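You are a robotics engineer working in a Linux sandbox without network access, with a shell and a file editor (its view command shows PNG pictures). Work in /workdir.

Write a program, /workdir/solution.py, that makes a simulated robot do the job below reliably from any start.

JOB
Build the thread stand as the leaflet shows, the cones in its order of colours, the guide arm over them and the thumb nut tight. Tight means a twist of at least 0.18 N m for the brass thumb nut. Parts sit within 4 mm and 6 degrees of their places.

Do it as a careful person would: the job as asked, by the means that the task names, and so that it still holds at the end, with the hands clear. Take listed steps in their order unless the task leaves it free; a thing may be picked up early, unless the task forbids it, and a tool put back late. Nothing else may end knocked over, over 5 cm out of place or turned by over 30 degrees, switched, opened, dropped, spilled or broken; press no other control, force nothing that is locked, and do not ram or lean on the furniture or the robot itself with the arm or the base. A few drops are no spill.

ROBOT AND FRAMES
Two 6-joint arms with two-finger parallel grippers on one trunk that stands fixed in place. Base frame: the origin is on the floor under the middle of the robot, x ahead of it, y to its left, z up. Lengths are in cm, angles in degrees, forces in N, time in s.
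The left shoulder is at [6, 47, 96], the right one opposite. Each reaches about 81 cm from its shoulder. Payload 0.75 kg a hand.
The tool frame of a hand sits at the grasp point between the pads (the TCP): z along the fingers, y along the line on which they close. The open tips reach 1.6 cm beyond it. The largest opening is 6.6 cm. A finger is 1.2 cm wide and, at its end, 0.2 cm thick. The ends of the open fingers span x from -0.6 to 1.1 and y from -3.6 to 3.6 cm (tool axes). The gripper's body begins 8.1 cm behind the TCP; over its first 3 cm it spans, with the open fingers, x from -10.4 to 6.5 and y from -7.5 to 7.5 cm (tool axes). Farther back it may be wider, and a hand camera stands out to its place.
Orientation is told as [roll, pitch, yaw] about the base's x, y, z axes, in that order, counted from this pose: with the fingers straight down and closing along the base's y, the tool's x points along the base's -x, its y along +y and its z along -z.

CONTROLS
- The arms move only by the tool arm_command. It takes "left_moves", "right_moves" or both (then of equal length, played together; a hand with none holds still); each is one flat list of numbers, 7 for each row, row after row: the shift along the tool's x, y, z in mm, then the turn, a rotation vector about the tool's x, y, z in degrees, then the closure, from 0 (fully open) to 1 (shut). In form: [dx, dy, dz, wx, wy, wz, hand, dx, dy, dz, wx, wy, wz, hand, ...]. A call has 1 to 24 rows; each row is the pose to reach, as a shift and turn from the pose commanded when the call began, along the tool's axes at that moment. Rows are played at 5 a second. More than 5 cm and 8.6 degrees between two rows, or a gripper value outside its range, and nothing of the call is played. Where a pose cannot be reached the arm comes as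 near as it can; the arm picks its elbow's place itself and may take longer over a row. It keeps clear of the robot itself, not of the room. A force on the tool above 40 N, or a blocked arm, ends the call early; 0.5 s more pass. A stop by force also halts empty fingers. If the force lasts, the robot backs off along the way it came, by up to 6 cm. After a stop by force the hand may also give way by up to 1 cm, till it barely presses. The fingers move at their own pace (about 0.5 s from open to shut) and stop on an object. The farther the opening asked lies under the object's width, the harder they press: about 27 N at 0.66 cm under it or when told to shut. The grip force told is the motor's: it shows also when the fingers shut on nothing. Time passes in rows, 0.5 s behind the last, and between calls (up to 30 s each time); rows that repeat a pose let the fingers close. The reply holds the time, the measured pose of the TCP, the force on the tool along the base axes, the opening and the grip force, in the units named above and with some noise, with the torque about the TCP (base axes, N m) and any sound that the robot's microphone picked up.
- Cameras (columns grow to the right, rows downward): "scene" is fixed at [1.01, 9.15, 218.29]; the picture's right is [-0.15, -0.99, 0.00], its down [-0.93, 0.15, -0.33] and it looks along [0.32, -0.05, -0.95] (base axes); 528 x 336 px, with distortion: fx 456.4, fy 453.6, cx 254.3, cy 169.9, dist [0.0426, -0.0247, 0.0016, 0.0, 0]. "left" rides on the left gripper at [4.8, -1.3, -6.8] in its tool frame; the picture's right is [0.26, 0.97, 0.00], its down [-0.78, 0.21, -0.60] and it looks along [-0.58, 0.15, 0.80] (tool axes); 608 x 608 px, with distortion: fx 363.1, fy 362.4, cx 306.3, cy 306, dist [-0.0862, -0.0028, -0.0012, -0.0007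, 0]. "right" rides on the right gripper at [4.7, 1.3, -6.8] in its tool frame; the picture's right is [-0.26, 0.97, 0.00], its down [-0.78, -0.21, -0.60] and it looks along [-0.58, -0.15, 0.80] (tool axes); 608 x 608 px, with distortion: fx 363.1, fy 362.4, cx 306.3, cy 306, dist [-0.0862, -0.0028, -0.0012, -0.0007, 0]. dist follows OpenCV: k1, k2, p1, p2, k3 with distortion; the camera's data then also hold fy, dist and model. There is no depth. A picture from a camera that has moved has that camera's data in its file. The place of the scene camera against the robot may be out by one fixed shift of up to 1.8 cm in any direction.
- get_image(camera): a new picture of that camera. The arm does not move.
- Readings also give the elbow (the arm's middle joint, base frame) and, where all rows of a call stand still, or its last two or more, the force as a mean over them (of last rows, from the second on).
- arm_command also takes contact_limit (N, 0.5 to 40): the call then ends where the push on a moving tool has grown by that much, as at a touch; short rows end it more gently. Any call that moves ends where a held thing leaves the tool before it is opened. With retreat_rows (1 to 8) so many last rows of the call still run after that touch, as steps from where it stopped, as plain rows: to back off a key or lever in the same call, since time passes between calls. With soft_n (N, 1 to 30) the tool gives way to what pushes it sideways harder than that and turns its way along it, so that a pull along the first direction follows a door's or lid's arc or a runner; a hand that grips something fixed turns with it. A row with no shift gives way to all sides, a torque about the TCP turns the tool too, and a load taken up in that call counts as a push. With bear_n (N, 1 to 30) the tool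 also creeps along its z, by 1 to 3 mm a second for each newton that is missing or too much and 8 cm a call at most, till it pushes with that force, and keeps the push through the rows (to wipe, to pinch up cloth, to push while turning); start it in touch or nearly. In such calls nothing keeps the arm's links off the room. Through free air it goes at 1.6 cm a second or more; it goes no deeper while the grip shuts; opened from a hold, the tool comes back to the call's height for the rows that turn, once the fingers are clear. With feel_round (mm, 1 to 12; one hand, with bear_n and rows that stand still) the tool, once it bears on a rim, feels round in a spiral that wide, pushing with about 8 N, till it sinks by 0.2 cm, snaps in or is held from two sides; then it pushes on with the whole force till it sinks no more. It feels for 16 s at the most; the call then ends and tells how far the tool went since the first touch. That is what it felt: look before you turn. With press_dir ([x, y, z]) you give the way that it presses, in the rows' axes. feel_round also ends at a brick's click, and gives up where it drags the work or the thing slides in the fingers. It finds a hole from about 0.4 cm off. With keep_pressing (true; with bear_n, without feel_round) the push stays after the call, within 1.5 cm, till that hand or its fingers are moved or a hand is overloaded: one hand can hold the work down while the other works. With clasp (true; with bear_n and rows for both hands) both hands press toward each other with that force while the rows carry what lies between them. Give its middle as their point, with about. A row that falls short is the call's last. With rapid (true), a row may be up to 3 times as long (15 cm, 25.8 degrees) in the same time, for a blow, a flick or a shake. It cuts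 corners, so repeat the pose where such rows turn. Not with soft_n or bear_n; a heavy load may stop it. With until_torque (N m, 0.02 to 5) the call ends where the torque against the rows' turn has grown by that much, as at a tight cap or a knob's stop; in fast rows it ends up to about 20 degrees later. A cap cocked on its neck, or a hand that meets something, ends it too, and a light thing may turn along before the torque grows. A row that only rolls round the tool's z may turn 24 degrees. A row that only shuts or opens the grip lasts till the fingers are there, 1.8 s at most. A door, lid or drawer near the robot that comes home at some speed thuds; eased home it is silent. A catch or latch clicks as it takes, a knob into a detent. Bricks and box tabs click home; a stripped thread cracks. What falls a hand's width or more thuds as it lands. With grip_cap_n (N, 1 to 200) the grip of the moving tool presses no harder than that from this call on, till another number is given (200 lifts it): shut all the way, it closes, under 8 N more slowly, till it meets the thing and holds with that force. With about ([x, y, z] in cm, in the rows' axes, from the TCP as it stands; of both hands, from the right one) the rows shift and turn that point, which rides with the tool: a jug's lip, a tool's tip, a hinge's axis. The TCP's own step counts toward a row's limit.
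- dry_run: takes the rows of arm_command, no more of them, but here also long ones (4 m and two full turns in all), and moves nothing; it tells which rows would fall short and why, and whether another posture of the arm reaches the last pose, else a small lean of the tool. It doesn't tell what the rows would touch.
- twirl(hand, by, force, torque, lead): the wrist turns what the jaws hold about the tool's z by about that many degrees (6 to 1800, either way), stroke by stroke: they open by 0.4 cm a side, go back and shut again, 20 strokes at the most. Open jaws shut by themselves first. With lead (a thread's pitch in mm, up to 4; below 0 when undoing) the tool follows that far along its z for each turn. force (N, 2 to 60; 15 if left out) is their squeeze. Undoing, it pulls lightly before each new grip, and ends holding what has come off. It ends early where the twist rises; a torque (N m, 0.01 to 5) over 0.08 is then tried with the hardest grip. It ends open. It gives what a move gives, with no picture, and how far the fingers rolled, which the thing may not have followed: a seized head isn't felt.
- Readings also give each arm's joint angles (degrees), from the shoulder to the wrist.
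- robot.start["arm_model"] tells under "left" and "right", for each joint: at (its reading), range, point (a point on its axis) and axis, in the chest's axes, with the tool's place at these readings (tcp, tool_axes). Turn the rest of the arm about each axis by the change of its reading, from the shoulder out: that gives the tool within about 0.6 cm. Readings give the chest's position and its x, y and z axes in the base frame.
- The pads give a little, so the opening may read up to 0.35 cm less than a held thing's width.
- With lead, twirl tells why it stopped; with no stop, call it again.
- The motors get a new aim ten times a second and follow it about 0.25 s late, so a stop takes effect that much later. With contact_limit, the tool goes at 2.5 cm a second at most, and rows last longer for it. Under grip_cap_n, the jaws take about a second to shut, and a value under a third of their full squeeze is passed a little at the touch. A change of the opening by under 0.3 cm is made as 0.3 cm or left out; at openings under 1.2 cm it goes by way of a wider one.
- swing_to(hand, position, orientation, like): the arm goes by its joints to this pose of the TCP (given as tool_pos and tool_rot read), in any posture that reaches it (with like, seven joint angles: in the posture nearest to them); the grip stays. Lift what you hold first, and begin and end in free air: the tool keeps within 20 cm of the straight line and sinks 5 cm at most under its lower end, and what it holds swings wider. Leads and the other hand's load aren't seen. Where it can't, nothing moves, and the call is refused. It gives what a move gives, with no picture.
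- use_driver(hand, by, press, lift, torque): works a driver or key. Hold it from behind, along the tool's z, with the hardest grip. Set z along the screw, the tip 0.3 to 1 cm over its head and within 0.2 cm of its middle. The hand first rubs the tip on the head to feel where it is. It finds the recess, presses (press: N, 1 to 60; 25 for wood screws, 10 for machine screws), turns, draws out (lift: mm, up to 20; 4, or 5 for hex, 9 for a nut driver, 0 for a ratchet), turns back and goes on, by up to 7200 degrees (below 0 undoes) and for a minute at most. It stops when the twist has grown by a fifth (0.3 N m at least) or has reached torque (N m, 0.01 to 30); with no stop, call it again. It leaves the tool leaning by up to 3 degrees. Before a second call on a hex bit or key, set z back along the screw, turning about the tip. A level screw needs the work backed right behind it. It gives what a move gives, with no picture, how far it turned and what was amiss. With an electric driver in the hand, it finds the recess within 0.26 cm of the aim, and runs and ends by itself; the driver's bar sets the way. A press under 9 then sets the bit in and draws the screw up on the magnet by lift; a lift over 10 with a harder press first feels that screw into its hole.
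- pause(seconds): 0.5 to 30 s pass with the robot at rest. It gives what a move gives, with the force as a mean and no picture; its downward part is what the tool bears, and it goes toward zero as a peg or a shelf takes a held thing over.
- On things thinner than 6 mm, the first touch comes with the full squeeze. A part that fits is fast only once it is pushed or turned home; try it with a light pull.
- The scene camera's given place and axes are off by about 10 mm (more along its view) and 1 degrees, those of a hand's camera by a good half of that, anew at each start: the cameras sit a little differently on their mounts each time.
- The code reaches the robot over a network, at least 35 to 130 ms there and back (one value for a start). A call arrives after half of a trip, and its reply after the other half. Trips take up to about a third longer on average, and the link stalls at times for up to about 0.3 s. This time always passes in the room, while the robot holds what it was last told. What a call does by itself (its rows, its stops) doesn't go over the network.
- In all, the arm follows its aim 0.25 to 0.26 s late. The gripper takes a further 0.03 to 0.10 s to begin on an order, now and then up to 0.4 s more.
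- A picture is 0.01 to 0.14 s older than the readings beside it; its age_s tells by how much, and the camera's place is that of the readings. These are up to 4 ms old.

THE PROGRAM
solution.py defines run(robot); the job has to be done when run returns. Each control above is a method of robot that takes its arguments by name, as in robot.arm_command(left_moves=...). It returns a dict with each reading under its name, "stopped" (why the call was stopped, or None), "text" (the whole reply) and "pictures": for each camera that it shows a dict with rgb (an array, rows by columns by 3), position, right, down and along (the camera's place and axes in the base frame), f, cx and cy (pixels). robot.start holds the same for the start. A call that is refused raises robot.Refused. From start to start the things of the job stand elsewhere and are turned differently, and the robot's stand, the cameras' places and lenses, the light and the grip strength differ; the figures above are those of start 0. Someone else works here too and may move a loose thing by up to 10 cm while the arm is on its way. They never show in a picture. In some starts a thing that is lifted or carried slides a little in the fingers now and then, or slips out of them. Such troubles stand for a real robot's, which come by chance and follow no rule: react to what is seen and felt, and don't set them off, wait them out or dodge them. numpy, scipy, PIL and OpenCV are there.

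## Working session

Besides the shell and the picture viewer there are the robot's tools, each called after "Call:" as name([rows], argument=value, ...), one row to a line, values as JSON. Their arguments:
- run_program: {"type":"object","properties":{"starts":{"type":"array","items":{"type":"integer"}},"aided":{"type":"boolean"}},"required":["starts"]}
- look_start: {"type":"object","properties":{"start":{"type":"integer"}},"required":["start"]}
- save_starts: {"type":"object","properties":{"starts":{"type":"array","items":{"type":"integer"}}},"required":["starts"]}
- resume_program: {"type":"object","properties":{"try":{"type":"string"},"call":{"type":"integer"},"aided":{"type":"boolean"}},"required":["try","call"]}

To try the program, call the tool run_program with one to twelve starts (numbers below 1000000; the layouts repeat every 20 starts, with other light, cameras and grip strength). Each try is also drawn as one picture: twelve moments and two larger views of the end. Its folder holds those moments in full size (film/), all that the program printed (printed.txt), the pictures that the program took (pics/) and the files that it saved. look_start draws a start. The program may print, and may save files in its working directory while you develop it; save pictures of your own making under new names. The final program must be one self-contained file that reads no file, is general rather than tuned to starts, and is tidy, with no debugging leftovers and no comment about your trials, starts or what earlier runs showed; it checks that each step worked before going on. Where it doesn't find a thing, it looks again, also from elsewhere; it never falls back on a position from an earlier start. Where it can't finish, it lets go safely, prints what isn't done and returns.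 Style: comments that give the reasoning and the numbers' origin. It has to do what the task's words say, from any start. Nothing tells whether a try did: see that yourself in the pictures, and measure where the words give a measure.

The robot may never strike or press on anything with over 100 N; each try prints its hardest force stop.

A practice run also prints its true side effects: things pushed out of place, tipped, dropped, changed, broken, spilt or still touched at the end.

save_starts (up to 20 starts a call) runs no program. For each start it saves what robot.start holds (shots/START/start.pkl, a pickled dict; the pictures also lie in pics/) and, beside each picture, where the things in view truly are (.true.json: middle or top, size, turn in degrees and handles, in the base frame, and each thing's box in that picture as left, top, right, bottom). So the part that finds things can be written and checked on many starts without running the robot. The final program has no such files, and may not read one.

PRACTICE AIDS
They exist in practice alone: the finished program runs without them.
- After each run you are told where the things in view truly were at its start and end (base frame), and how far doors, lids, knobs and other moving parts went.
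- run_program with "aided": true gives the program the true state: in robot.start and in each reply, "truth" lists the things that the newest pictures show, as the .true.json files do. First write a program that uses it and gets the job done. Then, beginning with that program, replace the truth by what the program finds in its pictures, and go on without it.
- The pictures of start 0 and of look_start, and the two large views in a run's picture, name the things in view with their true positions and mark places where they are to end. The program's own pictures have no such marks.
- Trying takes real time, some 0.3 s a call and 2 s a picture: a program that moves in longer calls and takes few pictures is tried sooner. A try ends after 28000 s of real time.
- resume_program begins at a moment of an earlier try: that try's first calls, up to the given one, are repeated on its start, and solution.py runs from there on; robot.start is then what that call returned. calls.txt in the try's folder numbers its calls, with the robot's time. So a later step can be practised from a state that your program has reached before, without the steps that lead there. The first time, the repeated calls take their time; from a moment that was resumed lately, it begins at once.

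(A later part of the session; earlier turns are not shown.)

```bash
cd /workdir; cat src/g_room.py
```

```text
# ---------------------------------------------------------------------------------------------
# Clearance: the arm as balls (x, y, z, radius), everything else as upright rounded boxes
# ---------------------------------------------------------------------------------------------

def block_balls(x0, x1, y0, y1, z0, z1):
    low, high = np.array([x0, y0, z0]), np.array([x1, y1, z1])
    inset = (high - low).min() / 2
    rows = [np.linspace(a + inset, b - inset, math.ceil((b - a - 2 * inset) / inset - 1e-6) + 1)
            for a, b in zip(low, high)]
    return [(*centre, 1.2 * inset) for centre in itertools.product(*rows)]


def finger_balls():
    """Rows of balls across the finger, which tapers to an edge 1 cm wide and 0.17 cm thick."""
    balls, sides = [], ([-1.9, -2.7, -0.16], [1.9, 2.7, 0.83], [0.3, 0.4, 0], [2.8, 3.1, 0.17])
    for z in (1.5, 1.05, 0.5, -0.15, -0.9, -1.8, -2.8, -4.0, -5.3, -6.8):
        x0, x1, y0, y1 = (np.interp(z, [-8.1, -5.5, 1.65], side) for side in sides)
        r = (y1 - y0) / 2
        balls += [(x, y0 + r, z, r + 0.03) for x in np.linspace(x0 + 0.8 * r, x1 - 0.8 * r, 4)]
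    return np.array(balls)


FINGER_BALLS = finger_balls()
BODY_BALLS = np.array([ball for block in HAND_BLOCKS for ball in block_balls(*block)])
LINK_RADIUS = 4.2  # of the arm's links with their motors
FAR = 100.0  # the gap to what isn't there


def hand_balls(tool, width):
    """The balls of the fingers, then those of the hand's body."""
    finger = FINGER_BALLS + [0, width / 2, 0, 0]
    balls = np.vstack([finger, finger * [1, -1, 1, 1], BODY_BALLS])
    return np.c_[apply(tool, balls[:, :3]), balls[:, 3]]


def link_balls(arm, q):
    """The tool's pose, and the balls of the forearm and the upper arm's far half."""
    tool, points, _ = arm.kin.chain(q + arm.errors[arm.ZEROS])
    shoulder, elbow, wrist = apply(arm.mount(), points[[1, 2, 4]])
    centres = np.vstack([np.linspace(wrist, elbow, 7), np.linspace(elbow, shoulder, 7)[1:4]])
    return arm.mount() @ tool, np.c_[centres, np.full(len(centres), LINK_RADIUS)]


def outline_balls(kind, place):
    points = kind.shape.points[::max(len(kind.shape.points) // 150, 1)]
    return np.c_[apply(place, points), np.full(len(points), 0.2)]


def load_balls(arm, tool):
    return outline_balls(arm.load.kind, tool @ arm.load.place) if arm.load else np.zeros((0, 4))


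def arm_balls(arm, q, width):
    """A coarse stand-in for a whole arm with its load, for the other one to keep clear of."""
    tool, links = link_balls(arm, q)
    fingers, body = np.split(hand_balls(tool, width), [2 * len(FINGER_BALLS)])
    return np.vstack([fingers[3::4], body, links, load_balls(arm, tool)[::4]])


class Room:
    """What an arm has to keep clear of. Gaps are given less the margin that each sort of neighbour needs."""
    TRUNK = cuboid(-25, 12, -62, 62, -BENCH_HEIGHT, 14)  # the robot's own stand, below the shoulders

    def __init__(self, scene, but=(), balls=None, to_come=(), surroundings=True):
        placed = [(thing.kind, thing.place) for thing in scene.things if thing not in but and not thing.holder]
        solids = [(place @ frame, size) for kind, place in [*placed, *to_come] for frame, size in kind.solids]
        solids += scene.unknown_solids() * surroundings + [self.TRUNK]
        back = np.array([inv(frame) for frame, _ in solids])
        self.turn, self.shift = back[:, :3, :3].reshape(-1, 3), back[:, :3, 3]
        self.size, self.balls, self.inland = np.array([size for _, size in solids], float), balls, scene.inland

    def distances(self, balls):
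        """From each ball to the nearest solid."""
        local = np.abs((balls[:, :3] @ self.turn.T).reshape(len(balls), -1, 3) + self.shift) - self.size[:, :3]
        x, y, z = local[..., 0], local[..., 1], local[..., 2]
        side = np.hypot(np.maximum(x, 0), np.maximum(y, 0)) + np.minimum(np.maximum(x, y), 0) - self.size[:, 3]
        to_solids = np.hypot(np.maximum(side, 0), np.maximum(z, 0)) + np.minimum(np.maximum(side, z), 0)
        return to_solids.min(1) - balls[:, 3]

    def gaps(self, arm, q, width, loaded=False, tips_low=False):
        """The least room left round the arm: toward the things, and toward the other arm."""
        tool, links = link_balls(arm, q)
        balls = np.vstack([hand_balls(tool, width), links] + [load_balls(arm, tool)] * loaded)
        floor = balls[:, 2] - balls[:, 3]
        body = slice(2 * len(FINGER_BALLS), 2 * len(FINGER_BALLS) + len(BODY_BALLS) + len(links))
        gaps = np.minimum(self.distances(balls), np.inf if tips_low else floor)
        # The body is known less well than the fingers, and swings wider for the same error.
        gaps[body] = np.minimum(gaps[body], floor[body]) - 0.4
        if self.balls is None:
            return np.array([gaps.min(), FAR])
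        mine = np.vstack([balls[3:body.start:4], balls[body], balls[body.stop::4]])
        between = np.linalg.norm(mine[:, None, :3] - self.balls[:, :3], axis=2) - mine[:, 3:] - self.balls[:, 3]
        return np.array([gaps.min(), between.min() - 3])  # 3 cm keep the robot's own guard from stepping in

    def gap(self, arm, q, width, **options):
        return self.gaps(arm, q, width, **options).min()


def allowed(arm, q):
    """Inside the joints' ranges with room for the bands, and not so stretched that the elbow loses its say."""
    return q is not None and q[2] > 17 and (q > arm.kin.range[:, 0] + 4).all() and (q < arm.kin.range[:, 1] - 4).all()


def route(arm, goal, room, rng):
    """Joint waypoints to `goal` with 2 cm to spare (less only near tight ends), or None."""
    start = arm.q

    def gaps(q):
        return room.gaps(arm, q, arm.width, loaded=True)

    def corners(q):
        tool = arm.true_pose(q)
        return np.vstack([tool[:3, 3], load_balls(arm, tool)[::10, :3]])

    ends = [(corners(q), gaps(q)) for q in (start, goal)]
    if ends[1][1].min() < -0.3:
        return None

    def clear(a, b):
        first = arm.command if a is start else a + arm.band(a, np.sign(a - start))
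        last, way = arm.swing_command(b, a)
        steps = math.ceil(np.abs((b - a) * [1, 1, 0.8, 0.3, 0.35, 0.3]).max() / 1.5) + 1
        for s in sorted(np.arange(1, steps) / steps, key=lambda s: abs(s - 0.5)):
            # Friction holds a joint until its command has crossed the band.
            q = first + s * (last - first) - (last - b)
            q = np.where((q - a) * way > 0, q, a)
            needed = [tight - 0.25 * np.abs(tight) + 0.25 * np.linalg.norm(corners(q) - end, axis=1).max() - 0.05
                      for end, tight in ends]
            if (gaps(q) < np.minimum(np.minimum(*needed), 2.0)).any():
                return False
        return True

    def lifted(q, height, back=0.0):
        """The same hand higher up and drawn back toward the shoulder, the farther where the reach asks for it."""
        T = arm.true_pose(q)
        outward = unit((T[:3, 3] - arm.kin.shoulder) * [1, 1, 0])
        for more in (0, 4, 8, 14):
            via = arm.joints_for(pose(T[:3, :3], T[:3, 3] + UP * height - (back + more) * outward), q)
            if allowed(arm, via):
                return via
        return q

    def over(share, height):
        """The hand at a height over the straight line, a share of the way along it."""
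        q = start + share * (goal - start)
        return arm.joints_for(pose(arm.true_pose(q)[:3, :3], [*(here + share * (there - here))[:2], height]), q)

    def exposure(vias):
        """The length of the hand's way. It counts more where a part that slips would fall far, or off the bench."""
        path = [start] + vias + [goal]
        spots = np.array([arm.true_pose(q)[:3, 3] for a, b in zip(path, path[1:]) for q in np.linspace(a, b, 5)])
        risk = 1 + spots[:, 2] / 20 + np.maximum(5 + spots[:, 2] / 2 - room.inland(spots), 0) / 3
        return np.linalg.norm(np.diff(spots, axis=0), axis=1) @ (risk[1:] + risk[:-1]) / 2 + 5 * len(vias)

    here, there = (arm.true_pose(q)[:3, 3] for q in (start, goal))
    options = [[]] + [[lifted((start + goal) / 2, h)] for h in (5, 10, 16)]
    for a, b in sorted(itertools.product((0, 4, 9, 16, 24), repeat=2), key=sum)[1:]:
        options.append([lifted(q, h) for q, h in ((start, a), (goal, b)) if h])
    options += [[lifted(start, h, back)] for h in (0, 5) for back in (6, 14)]
    for _ in range(80):
        middle = (start + goal) / 2 + rng.normal([0, -15, 5, 0, 0, 0], [18, 12, 18, 10, 15, 10])
        if allowed(arm, middle):
            leaving, arriving = (lifted(q, rng.uniform(1, 14), max(rng.uniform(-10, 12), 0)) for q in (start, goal))
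            options.append([leaving, middle, arriving])
    if arm.load:  # it may also stay low for a part of the way, and rise only where it has to
        for share, more in itertools.product((0.1, 0.2, 0.3, 0.45, 0.6, 0.8), (0, 2, 5, 10)):
            top = max(here[2], there[2]) + more
            low, high, on = over(share, here[2]), over(share, top), over((1 + share) / 2, top)
            options += [vias for vias in ([high], [low, high], [high, on], [low, high, on])
                        if all(allowed(arm, via) for via in vias)]
        options.sort(key=exposure)
    for vias in options:
        path = [start] + vias + [goal]
        if all(gaps(via).min() > 0.5 for via in vias) and all(clear(a, b) for a, b in zip(path, path[1:])):
            return path[1:]
    return None
```

```bash
cd /workdir; cat dev/sim3.py; cat src/k_build.py
```

```text
from sim import *
_route=lib.route; R=[]
def route2(arm,goal,room,rng):
    p=_route(arm,goal,room,rng)
    if p and arm.load:
        P=np.array([arm.true_pose(q)[:3,3] for a,b in zip([arm.q]+p,p) for q in np.linspace(a,b,6)]); i=room.inland(P)
        R.append((arm.load.kind.name,P[:,2].max(),i.min(),len(p)))
        if arm.load.kind in (NUT,GUIDE) : print(arm.load.kind.name[:3],' '.join('(%.0f,%.0f)'%(a,b) for a,b in zip(np.r_[i[0],i[5::6]],np.r_[P[0,2],P[5::6,2]])))
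    return p
lib.route=route2
for seed in range(int(sys.argv[1]),int(sys.argv[2])):
    for layout in list(map(int,sys.argv[3:])) or range(20): sim(layout,seed)
for k in STEPS:
    a=np.array([r[1:] for r in R if r[0]==k.name]); sys.stdout.write('%s n %d zmax %s inland %s legs %.1f\n'%(k.name,len(a),np.quantile(a[:,0],[.5,.9,1]),np.quantile(a[:,1],[0,.1,.5]),a[:,2].mean()))
# ---------------------------------------------------------------------------------------------
# The job
# ---------------------------------------------------------------------------------------------

BOSSES, SOCKET = [(0, PITCH), (0, 0), (0, -PITCH)], [(SOCKET_X, 0)]
# The leaflet's steps in their order: each kind's places on the base, left to right, and its height there.
STEPS = {SPINDLE: (BOSSES, PLATE_TOP), DISH: (BOSSES, BOSS_TOP), SLEEVE: (BOSSES, BOSS_TOP + DISH_TOP),
         CONE: (BOSSES, BOSS_TOP + DISH_FLOOR), MAST: (SOCKET, PLATE_TOP), GUIDE: (SOCKET, PLATE_TOP + MAST_SHOULDER),
         NUT: (SOCKET, PLATE_TOP + STUD_TOP - NUT_COLLAR)}
SPARE_TRIES = 20  # for each step, beyond one for each part; a part that falls takes up to four
AWKWARD = 7.0  # the cost of a carry above which it pays to look for one in two stages


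class Job(Hands):
    def __init__(self, robot):
        super().__init__(robot)
        self.seats, self.tight = {}, False
        self.roomy = {}  # the places at which loose parts have been found to have room enough

    def lookouts(self):
        """Go through the lookouts that can be reached, with a picture at each."""
        for arm in self.arms:
            self.park(self.other(arm))
            for lookout in LOOKOUTS:
                if self.take_up(arm, [self.posture(arm, *lookout)]):
                    self.look(arm)
                    yield lookout

    def survey(self):
        scene = self.scene
        for arm in self.arms:
            arm.line(raised(arm.tool, max(33 - arm.tool[2, 3], 0.5)))
        for _ in self.lookouts():
            pass
        for kind in (BASE, RACK):
            if not self.find(kind):
                raise Trouble(f"the {kind.name} isn't to be seen")
        if not self.search(lambda: scene.all(LEAFLET), apply(scene.one(BASE).place, [15, 0, 10])):
            raise Trouble("the leaflet isn't to be seen")
        for kind in SOUGHT:
            self.find(kind)
        self.park(self.arms[1])
        for _ in range(4):
            if scene.leaflet_hues is None:
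                drawing = apply(scene.one(LEAFLET).place @ LEAFLET_FACE, [0, 10.5, 5])
                self.look_at(self.arms[0], [drawing], distances=(35,), anew=True)
        if scene.leaflet_hues is None:
            raise Trouble("the leaflet's colours can't be read")
        self.stock_rack()

    def stock_rack(self):
        """The rack looks the same from both ends; the mast, which towers over one of them, tells them apart."""
        rack = self.scene.one(RACK)
        arm = min(self.arms, key=lambda arm: np.linalg.norm(rack.place[:3, 3] - arm.kin.shoulder))
        for _ in range(4):
            over_ends = [apply(rack.place, [0, y, 11]) for y in (-7, 7)]
            shot = self.look_at(arm, over_ends, distances=(30,), across=rack.place[:3, 1], anew=True)
            if not shot:
                continue
            ends = [Seat(rack, pose(None, [0, way * RACK_MAST, 0]), RACK_FLOOR) for way in (1, -1)]
            screens = self.scene.screens(shot)
            supports = [self.scene.fit(shot, end.linked, MAST.shape, None, screens, IN_A_HOLE)[0].support
                        for end in ends]
            if max(supports) > 0.45 and np.ptp(supports) > 0.12:
                break
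        else:
            raise Trouble("the mast isn't to be seen in the rack")
        rack.place = rack.place @ pose(rz(180 * np.argmax(supports)))
        for kind, y in [(SPINDLE, y) for y in RACK_SPINDLES] + [(MAST, RACK_MAST)]:
            seat = Seat(rack, pose(None, [0, y, 0]), RACK_FLOOR, RACK_TOP)
            place, link = seat.linked()
            thing = self.scene.add(kind, place, IN_A_HOLE, link)
            thing.seat = seat
            self.scene.measure(shot, thing)

    def search(self, found, near=None, distances=(25, 33)):
        """Look round a point, then all over the bench, until `found()` holds."""
        arms = [] if near is None else sorted(self.arms, key=lambda arm: np.linalg.norm(near - arm.kin.shoulder))
        for arm in 2 * arms:
            if not found():
                self.look_at(arm, [near], distances=distances, dips=(40, 60), anew=True)
        lookouts = self.lookouts()
        while not found() and next(lookouts, None):
            pass
        return found()

    def find(self, kind):
        """See to it that all things of a kind are accounted for. A part that doesn't turn up may have fallen over."""
        near = next((stray.middle for stray in self.scene.strays(kind)), None)
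        found = self.search(lambda: self.scene.count(kind) == (len(STEPS[kind][0]) if kind in STEPS else 1), near)
        for stray in self.scene.strays(kind):
            stray.unsure = VIEWS * (kind in RESTS)
        return found

    def size_up(self, thing):
        """Look at a fallen part from close by until it is clear how it lies."""
        distances = close_by(thing.kind) - np.array([5, 2])
        return self.search(lambda: not thing.unsure or thing.misses > 1, thing.middle, distances) and not thing.unsure

    def occupant(self, seat):
        return next((thing for thing in self.scene.things if thing.seat is seat), None)

    def nominal(self, kind):
        """Where the parts of a kind are to end."""
        spots, height = STEPS[kind]
        return [self.scene.one(BASE).place @ pose(None, [*spot, height]) for spot in spots]

    def make_seats(self, kind):
        """Rods go into the base; all else goes onto a rod, which may lean a little."""
        base, (spots, height) = self.scene.one(BASE), STEPS[kind]
        if kind in RODS:
            entry = BOSS_TOP if kind is SPINDLE else SOCKET_TOP
            return [Seat(base, pose(None, [*spot, 0]), height, entry) for spot in spots]
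        if spots is BOSSES:
            return [Seat(self.occupant(seat), np.eye(4), height - PLATE_TOP, SPINDLE_TOP)
                    for seat in self.seats[SPINDLE]]
        mast = self.occupant(self.seats[MAST][0])
        yaw = bearing((inv(mast.place) @ base.place)[:3, 0])
        entries = (STUD_TOP, TENON_TOP) if kind is GUIDE else (STUD_TOP,)
        return [Seat(mast, pose(rz(yaw - wrapped(yaw, 90))), height - PLATE_TOP, *entries)]

    def taking(self, thing, but=(), to_come=()):
        return stances(self.arms, self.room_at(thing.seat, [thing, *but], to_come), thing.kind, thing.place, thing.seat)

    def giving(self, kind, seat, but=()):
        return stances(self.arms, self.room_at(seat, but), kind, seat.place, seat)

    @property
    def midway(self):
        """The spot in front of the base, which both hands reach well."""
        return self.scene.one(BASE).place @ pose(None, [-14, 0, 0])

    def bare_spots(self, thing, reserved=()):
        """Places on the bench where a part has 1.5 cm to spare; first those that are near midway, have 3 cm,
        and lie far enough from the edge for a part that slips there to stay on the bench."""
        stand = [(kind, place) for kind in STEPS for place in self.nominal(kind)]
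        kind, room = thing.kind, Room(self.scene, [thing], to_come=[*reserved, *stand])
        bare = cv2.morphologyEx(self.scene.bare.astype(np.uint8), cv2.MORPH_CLOSE, np.ones((5, 5)))
        on_the_bench = bare & (self.scene.inland(GRID) > 0.5)
        outline = kind.shape.points[::5] * [1, 1, 0]
        for yaw in np.arange(0, kind.symmetry or 1, 30):
            mask = footprint(kind, yaw, 1.0)
            cover = cv2.filter2D(on_the_bench.astype(np.float32), -1, mask / mask.sum(), borderType=cv2.BORDER_CONSTANT)
            options, chosen = [], []
            for cell in GRID[::3, ::3][cover[::3, ::3] > 0.97]:
                place = pose(rz(yaw), [*cell, 0])
                spare = room.distances(np.c_[apply(place, outline), np.zeros(len(outline))]).min()
                if spare > 1.5:
                    brink = max(10 - self.scene.inland(cell), 0)
                    options.append((apart(place, self.midway) - 4 * min(spare, 3) + 2 * brink, place))
            for _, place in sorted(options, key=lambda option: option[0]):
                if len(chosen) < (3 if kind.symmetry else 8) and all(apart(place, other) > 6 for other in chosen):
                    chosen.append(place)
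                    yield Seat(None, place, 0.0)

    def best_relay(self, thing, taking, giving=None, to_come=()):
        """The cheapest first stage of a carry that goes on to `giving`: its total cost, its spot and its stances."""
        room, options = Room(self.scene, [thing], to_come=to_come), [(np.inf, None, None, None)]
        for spot in self.bare_spots(thing, to_come) if taking and thing.kind not in RODS else ():
            there = stances(self.arms, room, thing.kind, spot.place)
            cost, first, second = best_carry(taking, there)
            options.append((cost + best_carry(there, giving or there)[0], spot, first, second))
        return min(options, key=lambda option: option[0])

    def stand_up(self, thing):
        """Take a lying part a stage nearer to standing, by the fewest stages; tells whether there is a way."""
        kind, room = thing.kind, Room(self.scene, [thing])
        spots = list(itertools.islice(self.bare_spots(thing), None if kind.symmetry else 4))
        here, stages = turning_stances(self.arms, room, kind, thing.place), []

        def best_stage(start):
            """The cost to the end, the stances and the place of the best stage on from some stances."""
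            carries = [(rest, *best_carry(start, there), place) for rest, place, there in stages]
            return min([(rest + cost, *stage) for rest, cost, *stage in carries], key=lambda stage: stage[0],
                       default=(np.inf, None, None, None))

        for lean in RESTS[kind] if here else ():
            level = []
            for spot, turn in itertools.product(spots, range(0, 360, 30 if lean % 180 and not kind.symmetry else 360)):
                place = turned_about(spot.place, kind.shape.centre, spot.place[:3, :3] @ tipped(turn, lean))
                place = raised(place, -kind.heights(place).min())
                if room.distances(outline_balls(kind, place)).min() > 1:
                    there = turning_stances(self.arms, room, kind, place)
                    level.append((0 if lean == RESTS[kind][0] else best_stage(there)[0], place, there))
            stages += level
            cost, taking, giving, place = best_stage(here)
            if cost < np.inf:
                self.park(self.other(taking.arm))
                self.take(thing, taking)
                self.lower(giving.arm, giving.grip.tool(place, giving.heading, giving.tilt))
                return True
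        return False

    def carry(self, thing, seat, taking, giving):
        """Take a part and put it on a seat. If it won't go on, back off and come anew, watched from elsewhere."""
        arm = giving.arm
        arm.set_opening(min(arm.opening, taking.grip.width + SLACK))
        self.travel(arm, taking.joints[-1])
        self.post_watcher(thing, seat, giving, taking.joints[:1])
        self.take(thing, taking)
        for last in (False, False, True):
            try:
                seen = self.put(seat, giving)
                break
            except Trouble as trouble:
                if last or isinstance(trouble, Slipped) or not arm.load:
                    raise
                print(f"{trouble}; trying again")
            self.back_off(arm)
            giving = self.stance_in_hand(arm, [seat])[1]
            self.post_watcher(thing, seat, giving, across=rz(giving.heading)[:, 0])
        if seat.parent:
            self.verify(thing, seat, seen)

    def stance_in_hand(self, arm, seats):
        """The first of the seats that a part can be brought to as it now sits in the hand, and the stance for it."""
        thing = arm.load
        self.check_load(arm, None, 0.1, 1.5)
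        tilt = math.degrees(math.atan2(-thing.place[0, 2], -thing.place[2, 2]))
        for seat in seats:
            rise = max(hover(thing.kind, arm.grip), clearing(seat))
            option = best_stance(arm, self.room_at(seat), thing.kind, arm.grip, seat.place, tilt, rise)
            if option:
                return seat, option
        raise Trouble(f"the {arm.side} arm can't set the {thing.kind.name} down as it holds it")

    def verify(self, thing, seat, seen):
        """The part has to show on its seat, within the job's 4 mm and 6 degrees less the doubt of the sighting."""
        sightings = thing.sightings - seen
        if not seen:
            thing.loosen(spread([0.2, 0.2, 0.5], [2, 2, 0]))
        if not self.search(lambda: thing.sightings > sightings, seat.place[:3, 3]):
            self.lose(thing)
            raise Trouble(f"the {thing.kind.name} isn't on its seat")
        foot, lean = self.offset(thing, seat)
        # A rod's foot shows poorly, but within 1 cm of a hole and as low as its floor it can only be in it.
        beside = np.linalg.norm(foot[:2]) > (1.0 if thing.kind in RODS else 0.35)
        if beside or not -0.7 < foot[2] - seat.height < 0.3 or lean > 5:
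            thing.seat = Seat(seat.parent, seat.frame, foot[2], *seat.entries)
            raise Trouble(f"the {thing.kind.name} doesn't sit right")
        if thing.kind in RODS:
            self.scene.bed(thing)

    def lose(self, thing):
        """A part that has fallen is somewhere on the bench, most likely under where it was."""
        place = thing.world
        thing.move_to(pose(rz(bearing(place[:3, 0])), [*place[:2, 3], 0]), None, spread([1, 1, 0.01], [0.1, 0.1, 5]))
        thing.seat, thing.misses, thing.unsure = None, 1, VIEWS * (thing.kind in RESTS)

    def let_fall(self, arm):
        """A part that slips out right over a seat may be caught by it, which is yet to be seen."""
        thing, arm.load = arm.load, None
        self.lose(thing)
        for seat in filter(None, [arm.source, *self.seats.get(thing.kind, [])]):
            if not self.occupant(seat) and apart(seat.place, thing.place) < 1.5:
                thing.move_to(*seat.linked(), IN_A_HOLE)
                thing.seat, thing.misses, thing.unsure = seat, 1, 0

    def back_off(self, arm):
        """Straight up is free wherever the hands work: rods, holes and parts all stand upright."""
        if not arm.load:
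            arm.set_opening(max(arm.width, arm.grip.width) + SLACK if arm.closure > 0.99 else arm.opening)
        for _ in range(6):
            to_things, to_other = self.room_for(arm).gaps(arm, arm.q, arm.width, loaded=True)
            if to_things < 2 and to_other > 0:
                arm.rise(2.5)

    def set_down(self, arm):
        """Put what a hand holds back into the rack, or on the bare bench."""
        thing = arm.load
        if arm.grip in HOLDS.get(thing.kind, ()):
            return self.lay_down(arm)
        seat, giving = self.stance_in_hand(arm, [arm.source] if thing.kind in RODS else self.bare_spots(thing))
        self.post_watcher(thing, seat, giving)
        self.put(seat, giving)

    def lay_down(self, arm):
        """The last resort for a part that can't be made out or set upright: lower it to the bench as it hangs,
        else with the fingers pointing down."""
        thing, room = arm.load, self.room_for(arm)
        down = grip_axes(bearing(self.midway[:3, 3] - arm.kin.shoulder), 10)
        for R, spot in itertools.product((arm.tool[:3, :3], down), self.bare_spots(thing)):
            hanging = pose(R) @ thing.place
            lowest = np.r_[apply(hanging, thing.kind.shape.centre)[:2], thing.kind.heights(hanging).min()]
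            tool = pose(R, spot.place[:3, 3] - lowest)
            if all(allowed(arm, q) and room.gap(arm, q, arm.grip.width + SLACK, loaded=True, tips_low=True) > 0.3
                   for q in (arm.joints_for(raised(tool, height)) for height in (0, 5))):
                return self.lower(arm, tool)
        raise Trouble(f"there is no room for the {thing.kind.name} on the bench")

    def stand_clear(self):
        for arm in self.arms:
            if arm.has_lost_load:
                self.let_fall(arm)
            self.back_off(arm)

    def empty_hands(self):
        self.stand_clear()
        for arm, get_rid in itertools.product(self.arms, (self.set_down, self.set_down, self.lay_down)):
            try:
                if arm.load:
                    get_rid(arm)
            except Trouble as trouble:
                print(trouble)
                self.stand_clear()
        if any(arm.load for arm in self.arms):
            raise Trouble("a hand can't be emptied")
        if self.part and self.part.seat and self.part.misses:
            self.verify(self.part, self.part.seat, False)

    def suits(self, thing, seat):
        """A part that hangs on a seat has to be put right there; a cone goes where the leaflet shows its colour."""
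        def hangs_on(part):
            return bool(part.seat) and part.seat.parent is seat.parent and part.seat.frame is seat.frame

        if any(map(hangs_on, self.scene.all(thing.kind))):
            return hangs_on(thing)
        if thing.kind is CONE:
            return np.argmax(np.array(self.scene.leaflet_hues) @ thing.hue) == self.seats[CONE].index(seat)
        return True

    def advance(self, kind, seats):
        """Bring one part of a kind onto one of the open seats, or a stage nearer to it."""
        scene = self.scene
        self.find(kind)
        parts = [thing for thing in scene.all(kind)
                 if thing.seat not in self.seats[kind] and thing not in scene.strays(kind)]
        parts = [thing for thing in parts if self.size_up(thing)]
        lying = [thing for thing in parts if thing.lean > FLAT and not thing.seat]
        if any(map(self.stand_up, lying)):
            return
        parts = [thing for thing in parts if thing not in lying]
        taking = {thing: self.taking(thing) for thing in parts}
        giving = {seat: self.giving(kind, seat) for seat in seats}
        carries = {(thing, seat): best_carry(taking[thing], giving[seat])
                   for thing in parts for seat in seats if self.suits(thing, seat)}
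        if not carries:
            raise Trouble(f"the {kind.name} lies where no hand can stand it up" if lying else
                          f"no {kind.name} is to be found for the open seats")
        # Parts are dealt out to the seats as a whole, so that no hard pair is left over for the end.
        deals = [[pair for pair in zip(order, seats) if pair in carries]
                 for order in itertools.permutations(parts + [None] * len(seats), len(seats))]
        deal = min(deals, key=lambda deal: sum(min(carries[pair][0], 2 * AWKWARD) - 100 for pair in deal))
        # The seat that is hardest to reach is served first, while its neighbours are low.
        hardship = {pair: carries[pair][2].cost if carries[pair][2] else -1 - (not taking[pair[0]]) for pair in deal}
        thing, seat = max(deal, key=hardship.get)
        cost, first, second = carries[thing, seat]
        if cost > AWKWARD:
            relay = self.best_relay(thing, taking[thing], giving[seat])
            if relay[0] + 1 < cost:
                return self.carry(thing, *relay[1:])
        if not first:
            return self.make_room(thing, seat)
        self.carry(thing, seat, first, second)

    @staticmethod
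    def stands_loose(thing):
        return thing.kind in STEPS and not (thing.seat or thing.misses or thing.unsure) and thing.lean < FLAT

    def make_room(self, thing, seat):
        """Move a loose part that keeps the fingers from this one or its seat, else one that is in the way midway."""
        loose = [other for other in self.scene.things if self.stands_loose(other) and other is not thing]

        def ways(*but):
            return min(len(self.taking(thing, but)), len(self.giving(thing.kind, seat, but)))

        near = sorted(loose, key=lambda other: min(apart(other.place, thing.place), apart(other.place, seat.place)))[:3]
        movers = sorted((other for other in near if ways(other) > ways()), key=ways, reverse=True)
        movers += sorted(loose, key=lambda other: apart(other.place, self.midway))[:2]
        for other in movers:
            _, spot, first, second = self.best_relay(other, self.taking(other), to_come=[(thing.kind, self.midway)])
            if spot and apart(spot.place, other.place) > 3:
                self.carry(other, spot, first, second)
                return self.look_at(first.arm, [self.midway[:3, 3]], distances=(33,), dips=(60,))
        raise Trouble(f"neither hand can get the {thing.kind.name} to its seat")

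    def clear_ahead(self, kind):
        """Move away, while they can still be reached, the later parts that the growing stand would hem in."""
        order = list(STEPS)
        for thing in self.scene.things:
            judged = thing in self.roomy and apart(thing.place, self.roomy[thing]) < 1.5
            if thing.kind in order[order.index(kind) + 1:] and self.stands_loose(thing) and not judged:
                earlier = order[:order.index(thing.kind)]
                gone = [other for other in self.scene.things if other.kind in earlier]
                standing = earlier + [thing.kind] * (STEPS[thing.kind][0] is BOSSES)
                to_come = [(k, place) for k in standing for place in self.nominal(k)]
                later = min((option.cost for option in self.taking(thing, gone, to_come).values()), default=np.inf)
                if later > 3:
                    taking = self.taking(thing)
                    relay = self.best_relay(thing, taking, to_come=to_come)
                    if not relay[1] or relay[2].cost + 1 > later:
                        continue
                    self.carry(thing, *relay[1:])
                self.roomy[thing] = thing.place

    def persist(self, done, act, tries):
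        """Act until a step is done. After any trouble the hands are emptied and the bench is seen afresh."""
        upset = False
        for _ in range(tries):
            try:
                if upset:
                    self.empty_hands()
                upset = False
                if done():
                    return
                act()
            except Trouble as trouble:
                print(trouble)
                upset = True
        if upset or not done():
            raise Trouble("too many tries have failed")

    def install(self, kind):
        seats = self.seats[kind] = self.make_seats(kind)

        def act():
            self.clear_ahead(kind)
            self.advance(kind, [seat for seat in seats if not self.occupant(seat)])

        self.persist(lambda: all(map(self.occupant, seats)), act, len(seats) + SPARE_TRIES)

    def tighten(self):
        seat = self.seats[NUT][0]
        if not self.occupant(seat):
            return self.install(NUT)
        twist = Spanner(self, self.occupant(seat)).screw_down()
        if twist < TIGHT:
            raise Trouble("the thumb nut hasn't come down tight on the guide arm")
        self.tight, seat.height = True, Spanner.HOME
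        print(f"the thumb nut holds a twist of {twist:.2f} N m")

    def build(self):
        self.persist(lambda: self.scene.all(MAST), self.survey, 3)
        for kind in STEPS:
            self.install(kind)
        self.persist(lambda: self.tight, self.tighten, 5)

    def undone(self):
        """What is missing or out of place, as last seen."""
        faults = []
        for kind, (spots, _) in STEPS.items():
            right = 0
            for seat in filter(self.occupant, self.seats.get(kind, [])):
                foot, lean = self.offset(self.occupant(seat), seat)
                turn = max(lean, abs(self.skew(self.occupant(seat))))
                right += np.linalg.norm(foot - seat.height * UP) < 0.4 and turn < 6
            if right < len(spots):
                faults.append(f"{kind.name}: {right} of {len(spots)} in place")
        return faults + ["the thumb nut isn't tight"] * (not self.tight)

    def finish(self):
        """Empty the hands, look the stand over and take the arms out of the way."""
        def look_over():
            for arm in self.arms if self.scene.all(BASE) else ():
                stand = [apply(self.scene.one(BASE).place, [2, 0, z]) for z in (3, 22)]
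                self.look_at(arm, stand, distances=(36,), dips=(25, 40))
                self.park(arm)

        for action in (self.empty_hands, self.empty_hands, look_over):
            try:
                action()
            except Trouble as trouble:
                print(trouble)


def run(robot):
    job = Job(robot)
    try:
        job.build()
    except Exception as trouble:  # whatever it was, no part may be left hanging in a hand
        print(f"giving up: {trouble}")
    job.finish()
    faults = job.undone()
    print("not done: " + "; ".join(faults) if faults else "the thread stand is built")
```

```bash
cd /workdir; cat src/i_job.py
```

```text
# ---------------------------------------------------------------------------------------------
# The robot's skills: looking, travelling, taking a part and putting it on its seat
# ---------------------------------------------------------------------------------------------

# Tool poses of the left arm (x, y, z, heading, tilt), mirrored for the right one. They are high enough to
# clear anything in the kit, cover the bench between them, and differ enough to show the joints' errors.
LOOKOUTS = [(33, 8, 34, -10, -8), (36, 10, 30, -12, 20), (28, 24, 32, -40, 5), (32, 27, 36, 5, -12),
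            (48, 30, 35, 0, -5), (49, 25, 32, -85, -8)]
PARKING = (22, 34, 34, -25, 0)
RODS = (SPINDLE, MAST)


def loose_in_hand(thing, grip, slide, turn):
    """The doubt of a held part: it can slide between the pads and turn about their axis, but hardly else."""
    lever = carried(np.eye(6), -thing.place[:3, :3] @ grip.point)
    sideways, awry = min(slide / 3, 0.04), min(turn / 3, 0.5 + turn / 15)
    return lever @ spread([slide, sideways, slide], [awry, turn, awry]) @ lever.T


def aim_within(thing):
    """A cone's bore is wide; the chamfers that lead the other parts are 0.1 cm."""
    return 0.25 if thing.kind is CONE else 0.08


class Hands:
    def __init__(self, robot):
        self.robot, self.belief, self.rng = robot, Belief(), np.random.default_rng(1)
        self.arms = [Arm(self, "left"), Arm(self, "right")]
        self.scene = Scene(self.belief, self.arms)
        self.watcher = None  # the idle arm, while its camera is on the seat that the other one serves
        self.part = None  # the part that a hand has last reached for

    def call(self, control, **arguments):
        try:
            reply = getattr(self.robot, control)(**arguments)
        except self.robot.Refused as refusal:
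            raise Refusal(f"{control} was refused: {refusal}")
        for arm in self.arms:
            arm.take_readings(reply)
        return reply

    def other(self, arm):
        return self.arms[arm is self.arms[0]]

    def look(self, *arms):
        """All pictures are taken before any is worked on, since the joints creep meanwhile."""
        arms = [arm for arm in arms if arm]
        pictures = [self.robot.get_image(camera=arm.side)["pictures"][arm.side] for arm in arms]
        shots = [self.scene.develop(arm, picture) for arm, picture in zip(arms, pictures)]
        for shot in shots:
            self.scene.take_in(shot)
        return shots

    def sees(self, thing, *arms):
        return any(thing in shot.seen for shot in self.look(*arms))

    def posture(self, arm, x, y, z, heading, tilt):
        side = 1 if arm.side == "left" else -1
        return arm.joints_for(pose(grip_axes(side * heading, tilt), [x, side * y, z]))

    def room_for(self, arm, but=()):
        other = self.other(arm)
        return Room(self.scene, but, arm_balls(other, other.q, other.width))

    def travel(self, arm, q, ask_for_room=True):
        """Go to a posture by a clear way. If there is none, or the arm is stopped, the other one makes room."""
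        if not allowed(arm, q):
            raise Trouble(f"the {arm.side} arm doesn't reach there")
        for last in (False, True):
            try:
                path = route(arm, q, self.room_for(arm), self.rng)
                if path is None:
                    raise Trouble(f"no clear way for the {arm.side} arm")
                for waypoint in path:
                    if np.abs(waypoint - arm.q).max() > 0.3 or not arm.synced:
                        arm.swing(waypoint)
                return
            except Trouble as trouble:
                if last or isinstance(trouble, Slipped):
                    raise
            if ask_for_room and not self.other(arm).load:
                self.park(self.other(arm), False)

    def park(self, arm, ask_for_room=True):
        self.travel(arm, self.posture(arm, *PARKING), ask_for_room)

    def viewpoints(self, arm, targets, room, screens, across=None, distances=(19, 25, 33), dips=(12, 25, 40, 60),
                   anew=False):
        """Postures from which the arm's camera sees the target points, the best first. Seen at a right angle
        to the level direction `across`, they show just what another camera can't tell: the depth."""
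        middle, found = np.mean(targets, 0), []
        radial = bearing(middle - arm.kin.shoulder)
        for heading, dip, distance in itertools.product(radial + np.arange(-90, 91, 15), dips, distances):
            # The camera looks 36 degrees above the fingers; the targets go 10 degrees below its axis,
            # where the fingers hide nothing.
            R = grip_axes(heading, 90 - dip - 36 + 10)
            ray = rz(bearing(R @ arm.seat[:3, 2])) @ rot([0, dip * DEG, 0])[:, 0]
            eye = middle - distance * ray
            q = arm.joints_for(pose(R, eye - R @ arm.seat[:3, 3]))
            if allowed(arm, q) and abs(q[4]) > 8:  # with a straight wrist, the robot may split the roll another way
                cost = distance / 15 + abs(dip - 25) / 50 + abs(heading - radial) / 200
                if across is not None:
                    cost += 1.2 / max(abs(math.sin((bearing(ray) - bearing(across)) * DEG)), 0.2)
                if anew:
                    cost += sum(2 for before in arm.eyes[-4:] if angle(middle - before, ray) < 20)
                found.append((cost + 6 * hidden_by(screens, eye, np.array(targets)).mean(), q))
        found.sort(key=lambda option: option[0])
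        return (q for _, q in found if room.gap(arm, q, OPEN) > 2)

    def take_up(self, arm, viewpoints):
        """Go to the first of the viewpoints that can be reached."""
        for q in itertools.islice(viewpoints, 5):
            try:
                self.travel(arm, q)
            except Slipped:
                raise
            except Trouble:
                continue
            arm.set_opening(OPEN)
            arm.eyes.append(apply(arm.tool, arm.seat[:3, 3]))
            return True
        return False

    def look_at(self, arm, targets, **options):
        screens = [(thing.kind.shape, thing.world, 0.2) for thing in self.scene.things
                   if np.linalg.norm(thing.world[:2, 3] - np.mean(targets, 0)[:2]) > 1.5]
        if self.take_up(arm, self.viewpoints(arm, targets, self.room_for(arm), screens, **options)):
            return self.look(arm)[0]
        return None

    def post_watcher(self, thing, seat, giving, postures=(), across=None):
        """Put the idle arm where it sees the part meet its seat from the side, clear of the other's postures.
        With `across`, it goes to a new place, from where that direction shows."""
        arm, watcher = giving.arm, self.other(giving.arm)
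        balls = [arm_balls(arm, q, 4.0) for q in [arm.q, *postures, *giving.joints[[0, -1]]]]
        balls += [outline_balls(thing.kind, seat.at(height))[::4] for height in (seat.height, seat.entry + 2)]
        room = Room(self.scene, (), np.vstack(balls))
        tool = giving.grip.tool(seat.at(seat.entry), giving.heading, giving.tilt)
        targets = [seat.at(seat.entry + h)[:3, 3] for h in (-1.5, 0, 0.8, thing.kind.height / 4)]
        screens = [(HAND, tool, 0.5)] + [(other.kind.shape, other.world, 0.2) for other in self.scene.things
                                         if other not in (thing, seat.parent, *self.touched_at(seat))]
        anew, across = across is not None, rz(giving.heading)[:, 0] if across is None else across
        if seat.parent and self.take_up(watcher, self.viewpoints(watcher, targets, room, screens, across, anew=anew)):
            self.watcher = watcher
        else:
            self.watcher = None
            self.park(watcher)

    def touched_at(self, seat):
        """The rod that a seat is on, with all that is on it already."""
        on_a_rod = seat and seat.parent and seat.parent.kind in RODS
        return [seat.parent] + self.scene.riders(seat.parent) if on_a_rod else []

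    def room_at(self, seat, but=(), to_come=()):
        """What a hand has to keep clear of at a seat: of all that is on its rod, only the guide arm's bar."""
        touched = self.touched_at(seat)
        bars = [(CROSS_BAR, thing.place) for thing in touched if thing.kind is GUIDE and thing not in but]
        return Room(self.scene, [*touched, *but], to_come=[*to_come, *bars])

    def take(self, thing, stance):
        """Come down on a part, looking again on the way in case it has been moved, grip it and lift it."""
        arm, grip, kind = stance.arm, stance.grip, thing.kind
        planned, lift, over = thing.place.copy(), max(clearing(thing.seat), 3.0), hover(kind, grip, thing.place)
        directed = bool(kind.symmetry) or FLAT < thing.lean < 180 - FLAT
        self.part, arm.grip = thing, grip

        def goal(height):
            turned = wrapped(kind.attitude(thing.place)[0] - kind.attitude(planned)[0]) * directed
            return raised(grip.tool(thing.place, stance.heading + turned, stance.tilt), height)

        def check(doubt):
            if not thing.seat:
                thing.loosen(spread([doubt, doubt, 0], [0, 0, 5 * doubt * directed]))
            if not self.sees(thing, arm):
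                thing.misses += 1
            if thing.misses or np.linalg.norm(apply(thing.place, grip.point) - apply(planned, grip.point)) > 0.8:
                raise Trouble(f"the {kind.name} isn't where it was")

        self.travel(arm, arm.joints_for(goal(max(over, clearing(thing.seat) * bool(self.touched_at(thing.seat))))))
        arm.set_opening(grip.width + SLACK)
        check(0.15)
        arm.line(goal(over - 2.2))
        check(0.03)
        arm.settle(goal(0), 0.15, PAD, speed=5)
        check(0.03)
        if np.linalg.norm(arm.miss(goal(0), PAD)[:3]) > 0.25:
            arm.settle(goal(0), 0.2, PAD)
        arm.set_opening(0)
        if not grip.fits(arm.width):
            raise Trouble(f"the fingers shut to {arm.width:.1f} cm on the {kind.name}")
        held = inv(arm.tool) @ thing.place
        held[1, 3] -= apply(held, grip.point)[1]  # the fingers centre it
        if not thing.seat:  # and square its axis with the pads, if it is free to turn
            axis = held[:3, 2]
            square = unit(axis * ([0, 1, 0] if abs(axis[1]) > 0.7 else [1, 0, 1]))
            held = turned_about(held, grip.point, rot(np.cross(axis, square)) @ held[:3, :3])
        arm.load, arm.load_width, arm.source = thing, arm.width, thing.seat
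        thing.place, thing.holder, thing.seat = held, arm, None
        self.belief.renew(thing.slot, loose_in_hand(thing, grip, 0.1, 0.9 if kind in RODS else 1.5))
        arm.views = 0
        arm.rise(lift)
        self.check_load(arm)

    def check_load(self, arm, watcher=None, slide=0.0, turn=0.0):
        """Measure how the part sits in the hand, where it may have slid and turned by about so much (cm, degrees),
        or by more if the pictures say so. As a rule the watcher's view goes first: it is the more telling one."""
        thing, grip = arm.load, arm.grip
        arm.check_grip()
        thing.loosen(loose_in_hand(thing, grip, max(slide, 0.015), max(turn, 0.1)))
        shots = self.look(arm, watcher)[::-1]
        jumps = [loose_in_hand(thing, grip, *jump) for jump in ((0.2, 3), (0.6, 9))]
        jumped = self.scene.grant_jump(shots, thing, jumps)
        for wider in (0, 1, 1):
            arm.views = 1 if jumped or slide or wider else arm.views + 1
            doubt = wider * loose_in_hand(thing, grip, 1.0, 18)
            thing.loosen(doubt)
            # The hand's own camera sees the part the same way each time, errors included, so that tells ever less.
            if any([self.scene.measure(shot, thing, worth=arm.views ** -2.0 if shot.arm is arm else 1.0)
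                    for shot in jumped or shots]):
                return
            thing.loosen(-doubt)
        raise Trouble(f"the {thing.kind.name} can't be made out in the {arm.side} hand")

    def blind_side(self, thing, seat):
        """The largest level doubt of a part's foot against its seat, as a vector (cm)."""
        slope = held_against(thing.frame, lambda: seat.parent.frame(seat.frame @ pose(None, UP * seat.entry)))()[1][:2]
        values, vectors = np.linalg.eigh(slope @ self.belief.cov @ slope.T)
        return np.r_[vectors[:, 1] * math.sqrt(values[1]), 0]

    def tool_over(self, seat, stance, height, aside=(0, 0, 0)):
        """The tool's pose that puts the part in hand on the seat's axis, turned as the stance has it."""
        thing, target = stance.arm.load, seat.at(height)
        turned = target[:3, :3].T @ grip_axes(stance.heading, stance.tilt) @ thing.place[:3, :3]
        yaw = math.degrees(math.atan2(turned[1, 0] - turned[0, 1], turned[0, 0] + turned[1, 1]))
        if thing.kind.symmetry:
            yaw -= wrapped(yaw, thing.kind.symmetry)
        return pose(None, aside) @ target @ pose(rz(yaw)) @ inv(thing.place)

    def offset(self, thing, seat):
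        """A part's foot in the seat's frame, and the angle between their axes."""
        relative = inv(seat.at(0)) @ thing.world
        return relative[:3, 3], angle(relative[:3, 2], UP)

    def skew(self, thing):
        """How far a part is turned against the base (degrees)."""
        turn = bearing(thing.place[:3, 0]) - bearing(self.scene.one(BASE).place[:3, 0])
        return wrapped(turn, thing.kind.symmetry) if thing.kind.symmetry else 0

    def line_up(self, seat, stance, height, aside):
        arm, foot = stance.arm, stance.arm.load.place[:3, 3]
        for _ in range(3):
            arm.settle(self.tool_over(seat, stance, height, aside), aim_within(arm.load), foot, speed=4, tries=3)
            self.check_load(arm, self.watcher)
            miss = arm.miss(self.tool_over(seat, stance, height, aside), foot)
            if np.linalg.norm(miss[:2]) < aim_within(arm.load) and np.linalg.norm(miss[3:5]) < 1.2 * DEG:
                return

    def watch_anew(self, seat, stance):
        """Move the watcher to where it shows what the pictures so far have told least."""
        arm = stance.arm
        self.post_watcher(arm.load, seat, stance, across=self.blind_side(arm.load, seat))
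        self.check_load(arm, self.watcher)

    def feel_after(self, seat, arm):
        """Where the part's foot has got to in the seat's frame, after a touch that may have shifted both."""
        if self.touched_at(seat):
            self.scene.jostle(seat.parent)
        self.check_load(arm, self.watcher, 0.05, 0.5)
        return self.offset(arm.load, seat)[0]

    def stir(self, seat, stance, height, shift=0.35, lean=1.2):
        """Under a light push, lead the part twice round its place, by up to `shift` cm and `lean` degrees.
        That slips it off a rim or a ledge, and frees it where it binds."""
        arm, goal = stance.arm, self.tool_over(seat, stance, height)
        foot = pose(None, arm.load.place[:3, 3])
        twists = [np.r_[shift * rz(45 * k)[:, 0], lean * DEG * (rz(-45 * k)[:, 0] + UP * math.sin(k))]
                  * min(k / 2, (16 - k) / 2, 1) for k in range(17)]
        arm.follow([nudged(goal @ foot, twist) @ inv(foot) for twist in twists], free=False)

    def enter(self, seat, stance, entry):
        """Thread the part onto its seat. The arm gives about 1 cm for 7 N, so a miss only presses lightly.
        After two misses the aim goes round the place that the cameras tell, in case they are a little out."""
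        arm, thing = stance.arm, stance.arm.load
        depth, enough = min(0.9, entry - seat.height + 0.3), min(0.45, 0.6 * (entry - seat.height))
        for misses, turn in enumerate((0, 0, 0, 180, 90, 270)):
            if misses == 1 or (misses == 0 and np.linalg.norm(self.blind_side(thing, seat)) > 1.2 * aim_within(thing)):
                self.watch_anew(seat, stance)
            aside = rz(turn) @ unit(self.blind_side(thing, seat)) * 1.6 * aim_within(thing) * (misses > 1)
            self.line_up(seat, stance, entry + 0.45, aside)
            arm.line(self.tool_over(seat, stance, entry - depth, aside), speed=2, free=False)
            for stirred in (False, True):
                foot = self.feel_after(seat, arm)
                if np.linalg.norm(foot[:2]) > 0.8:  # no part gets down beside its seat nearer than 1 cm
                    break
                if foot[2] < entry - enough:
                    return
                if not stirred:
                    self.stir(seat, stance, entry - depth)
            arm.rise(entry + 1.0 - foot[2], speed=3)
        raise Trouble(f"the {thing.kind.name} won't go onto its seat")

    def let_go(self, arm, seat):
        """Open the fingers. The part drops by what it still lacked, and settles within its play."""
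        thing, arm.load = arm.load, None
        place, link = thing.frame()
        lacking, tilt = place[2, 3] - seat.place[2, 3], 2.5 if thing.kind is GUIDE else 1.0
        doubt = spread([0.1, 0.1, 0.1 + abs(lacking) / 2], [tilt, tilt, tilt * bool(thing.kind.symmetry)])
        thing.move_to(raised(place, -lacking), link, doubt)
        thing.seat = seat if seat.parent else None
        arm.set_opening(arm.grip.width + SLACK)
        if self.touched_at(seat):
            self.scene.jostle(seat.parent)

    def lower(self, arm, tool):
        """Lower the part in hand to the bench with the tool's given axes and let go, whichever way up it then is."""
        thing = arm.load
        self.travel(arm, arm.joints_for(raised(tool, 3)))
        arm.settle(raised(tool, 0.7), 0.3, PAD, speed=5)
        arm.line(raised(tool, -0.15 - thing.kind.heights(tool @ thing.place).min()), speed=2, free=False)
        arm.check_grip()
        arm.set_opening(arm.grip.width + SLACK)
        place, link = thing.frame()
        thing.move_to(place, link, tumbling(thing.kind, place, 0.2, 4))
        arm.load, thing.unsure = None, VIEWS
        arm.rise(hover(thing.kind, arm.grip, place), speed=8, free=True)

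    def put(self, seat, stance):
        """Put the part in hand on a seat and let go; tells whether it shows there. Once it is threaded on, it is
        let go even if it binds, since it is mostly the hand that cocks it."""
        arm, thing = stance.arm, stance.arm.load
        self.travel(arm, arm.joints_for(self.tool_over(seat, stance, seat.entry + 2)))
        self.check_load(arm, self.watcher, 0.04, 0.4)
        for entry in seat.entries:
            self.enter(seat, stance, entry)
        for press in (0.8, 1.3, None):  # cm: up to 9 N
            arm.line(self.tool_over(seat, stance, seat.height - 0.2), speed=4, free=False)
            height = self.feel_after(seat, arm)[2]
            if height < seat.height + 0.2 or not press:
                break
            self.stir(seat, stance, height - press)
        self.let_go(arm, seat)
        arm.rise(max(hover(thing.kind, stance.grip), clearing(seat)), speed=8, free=True)
        return self.sees(thing, arm, self.watcher)
```

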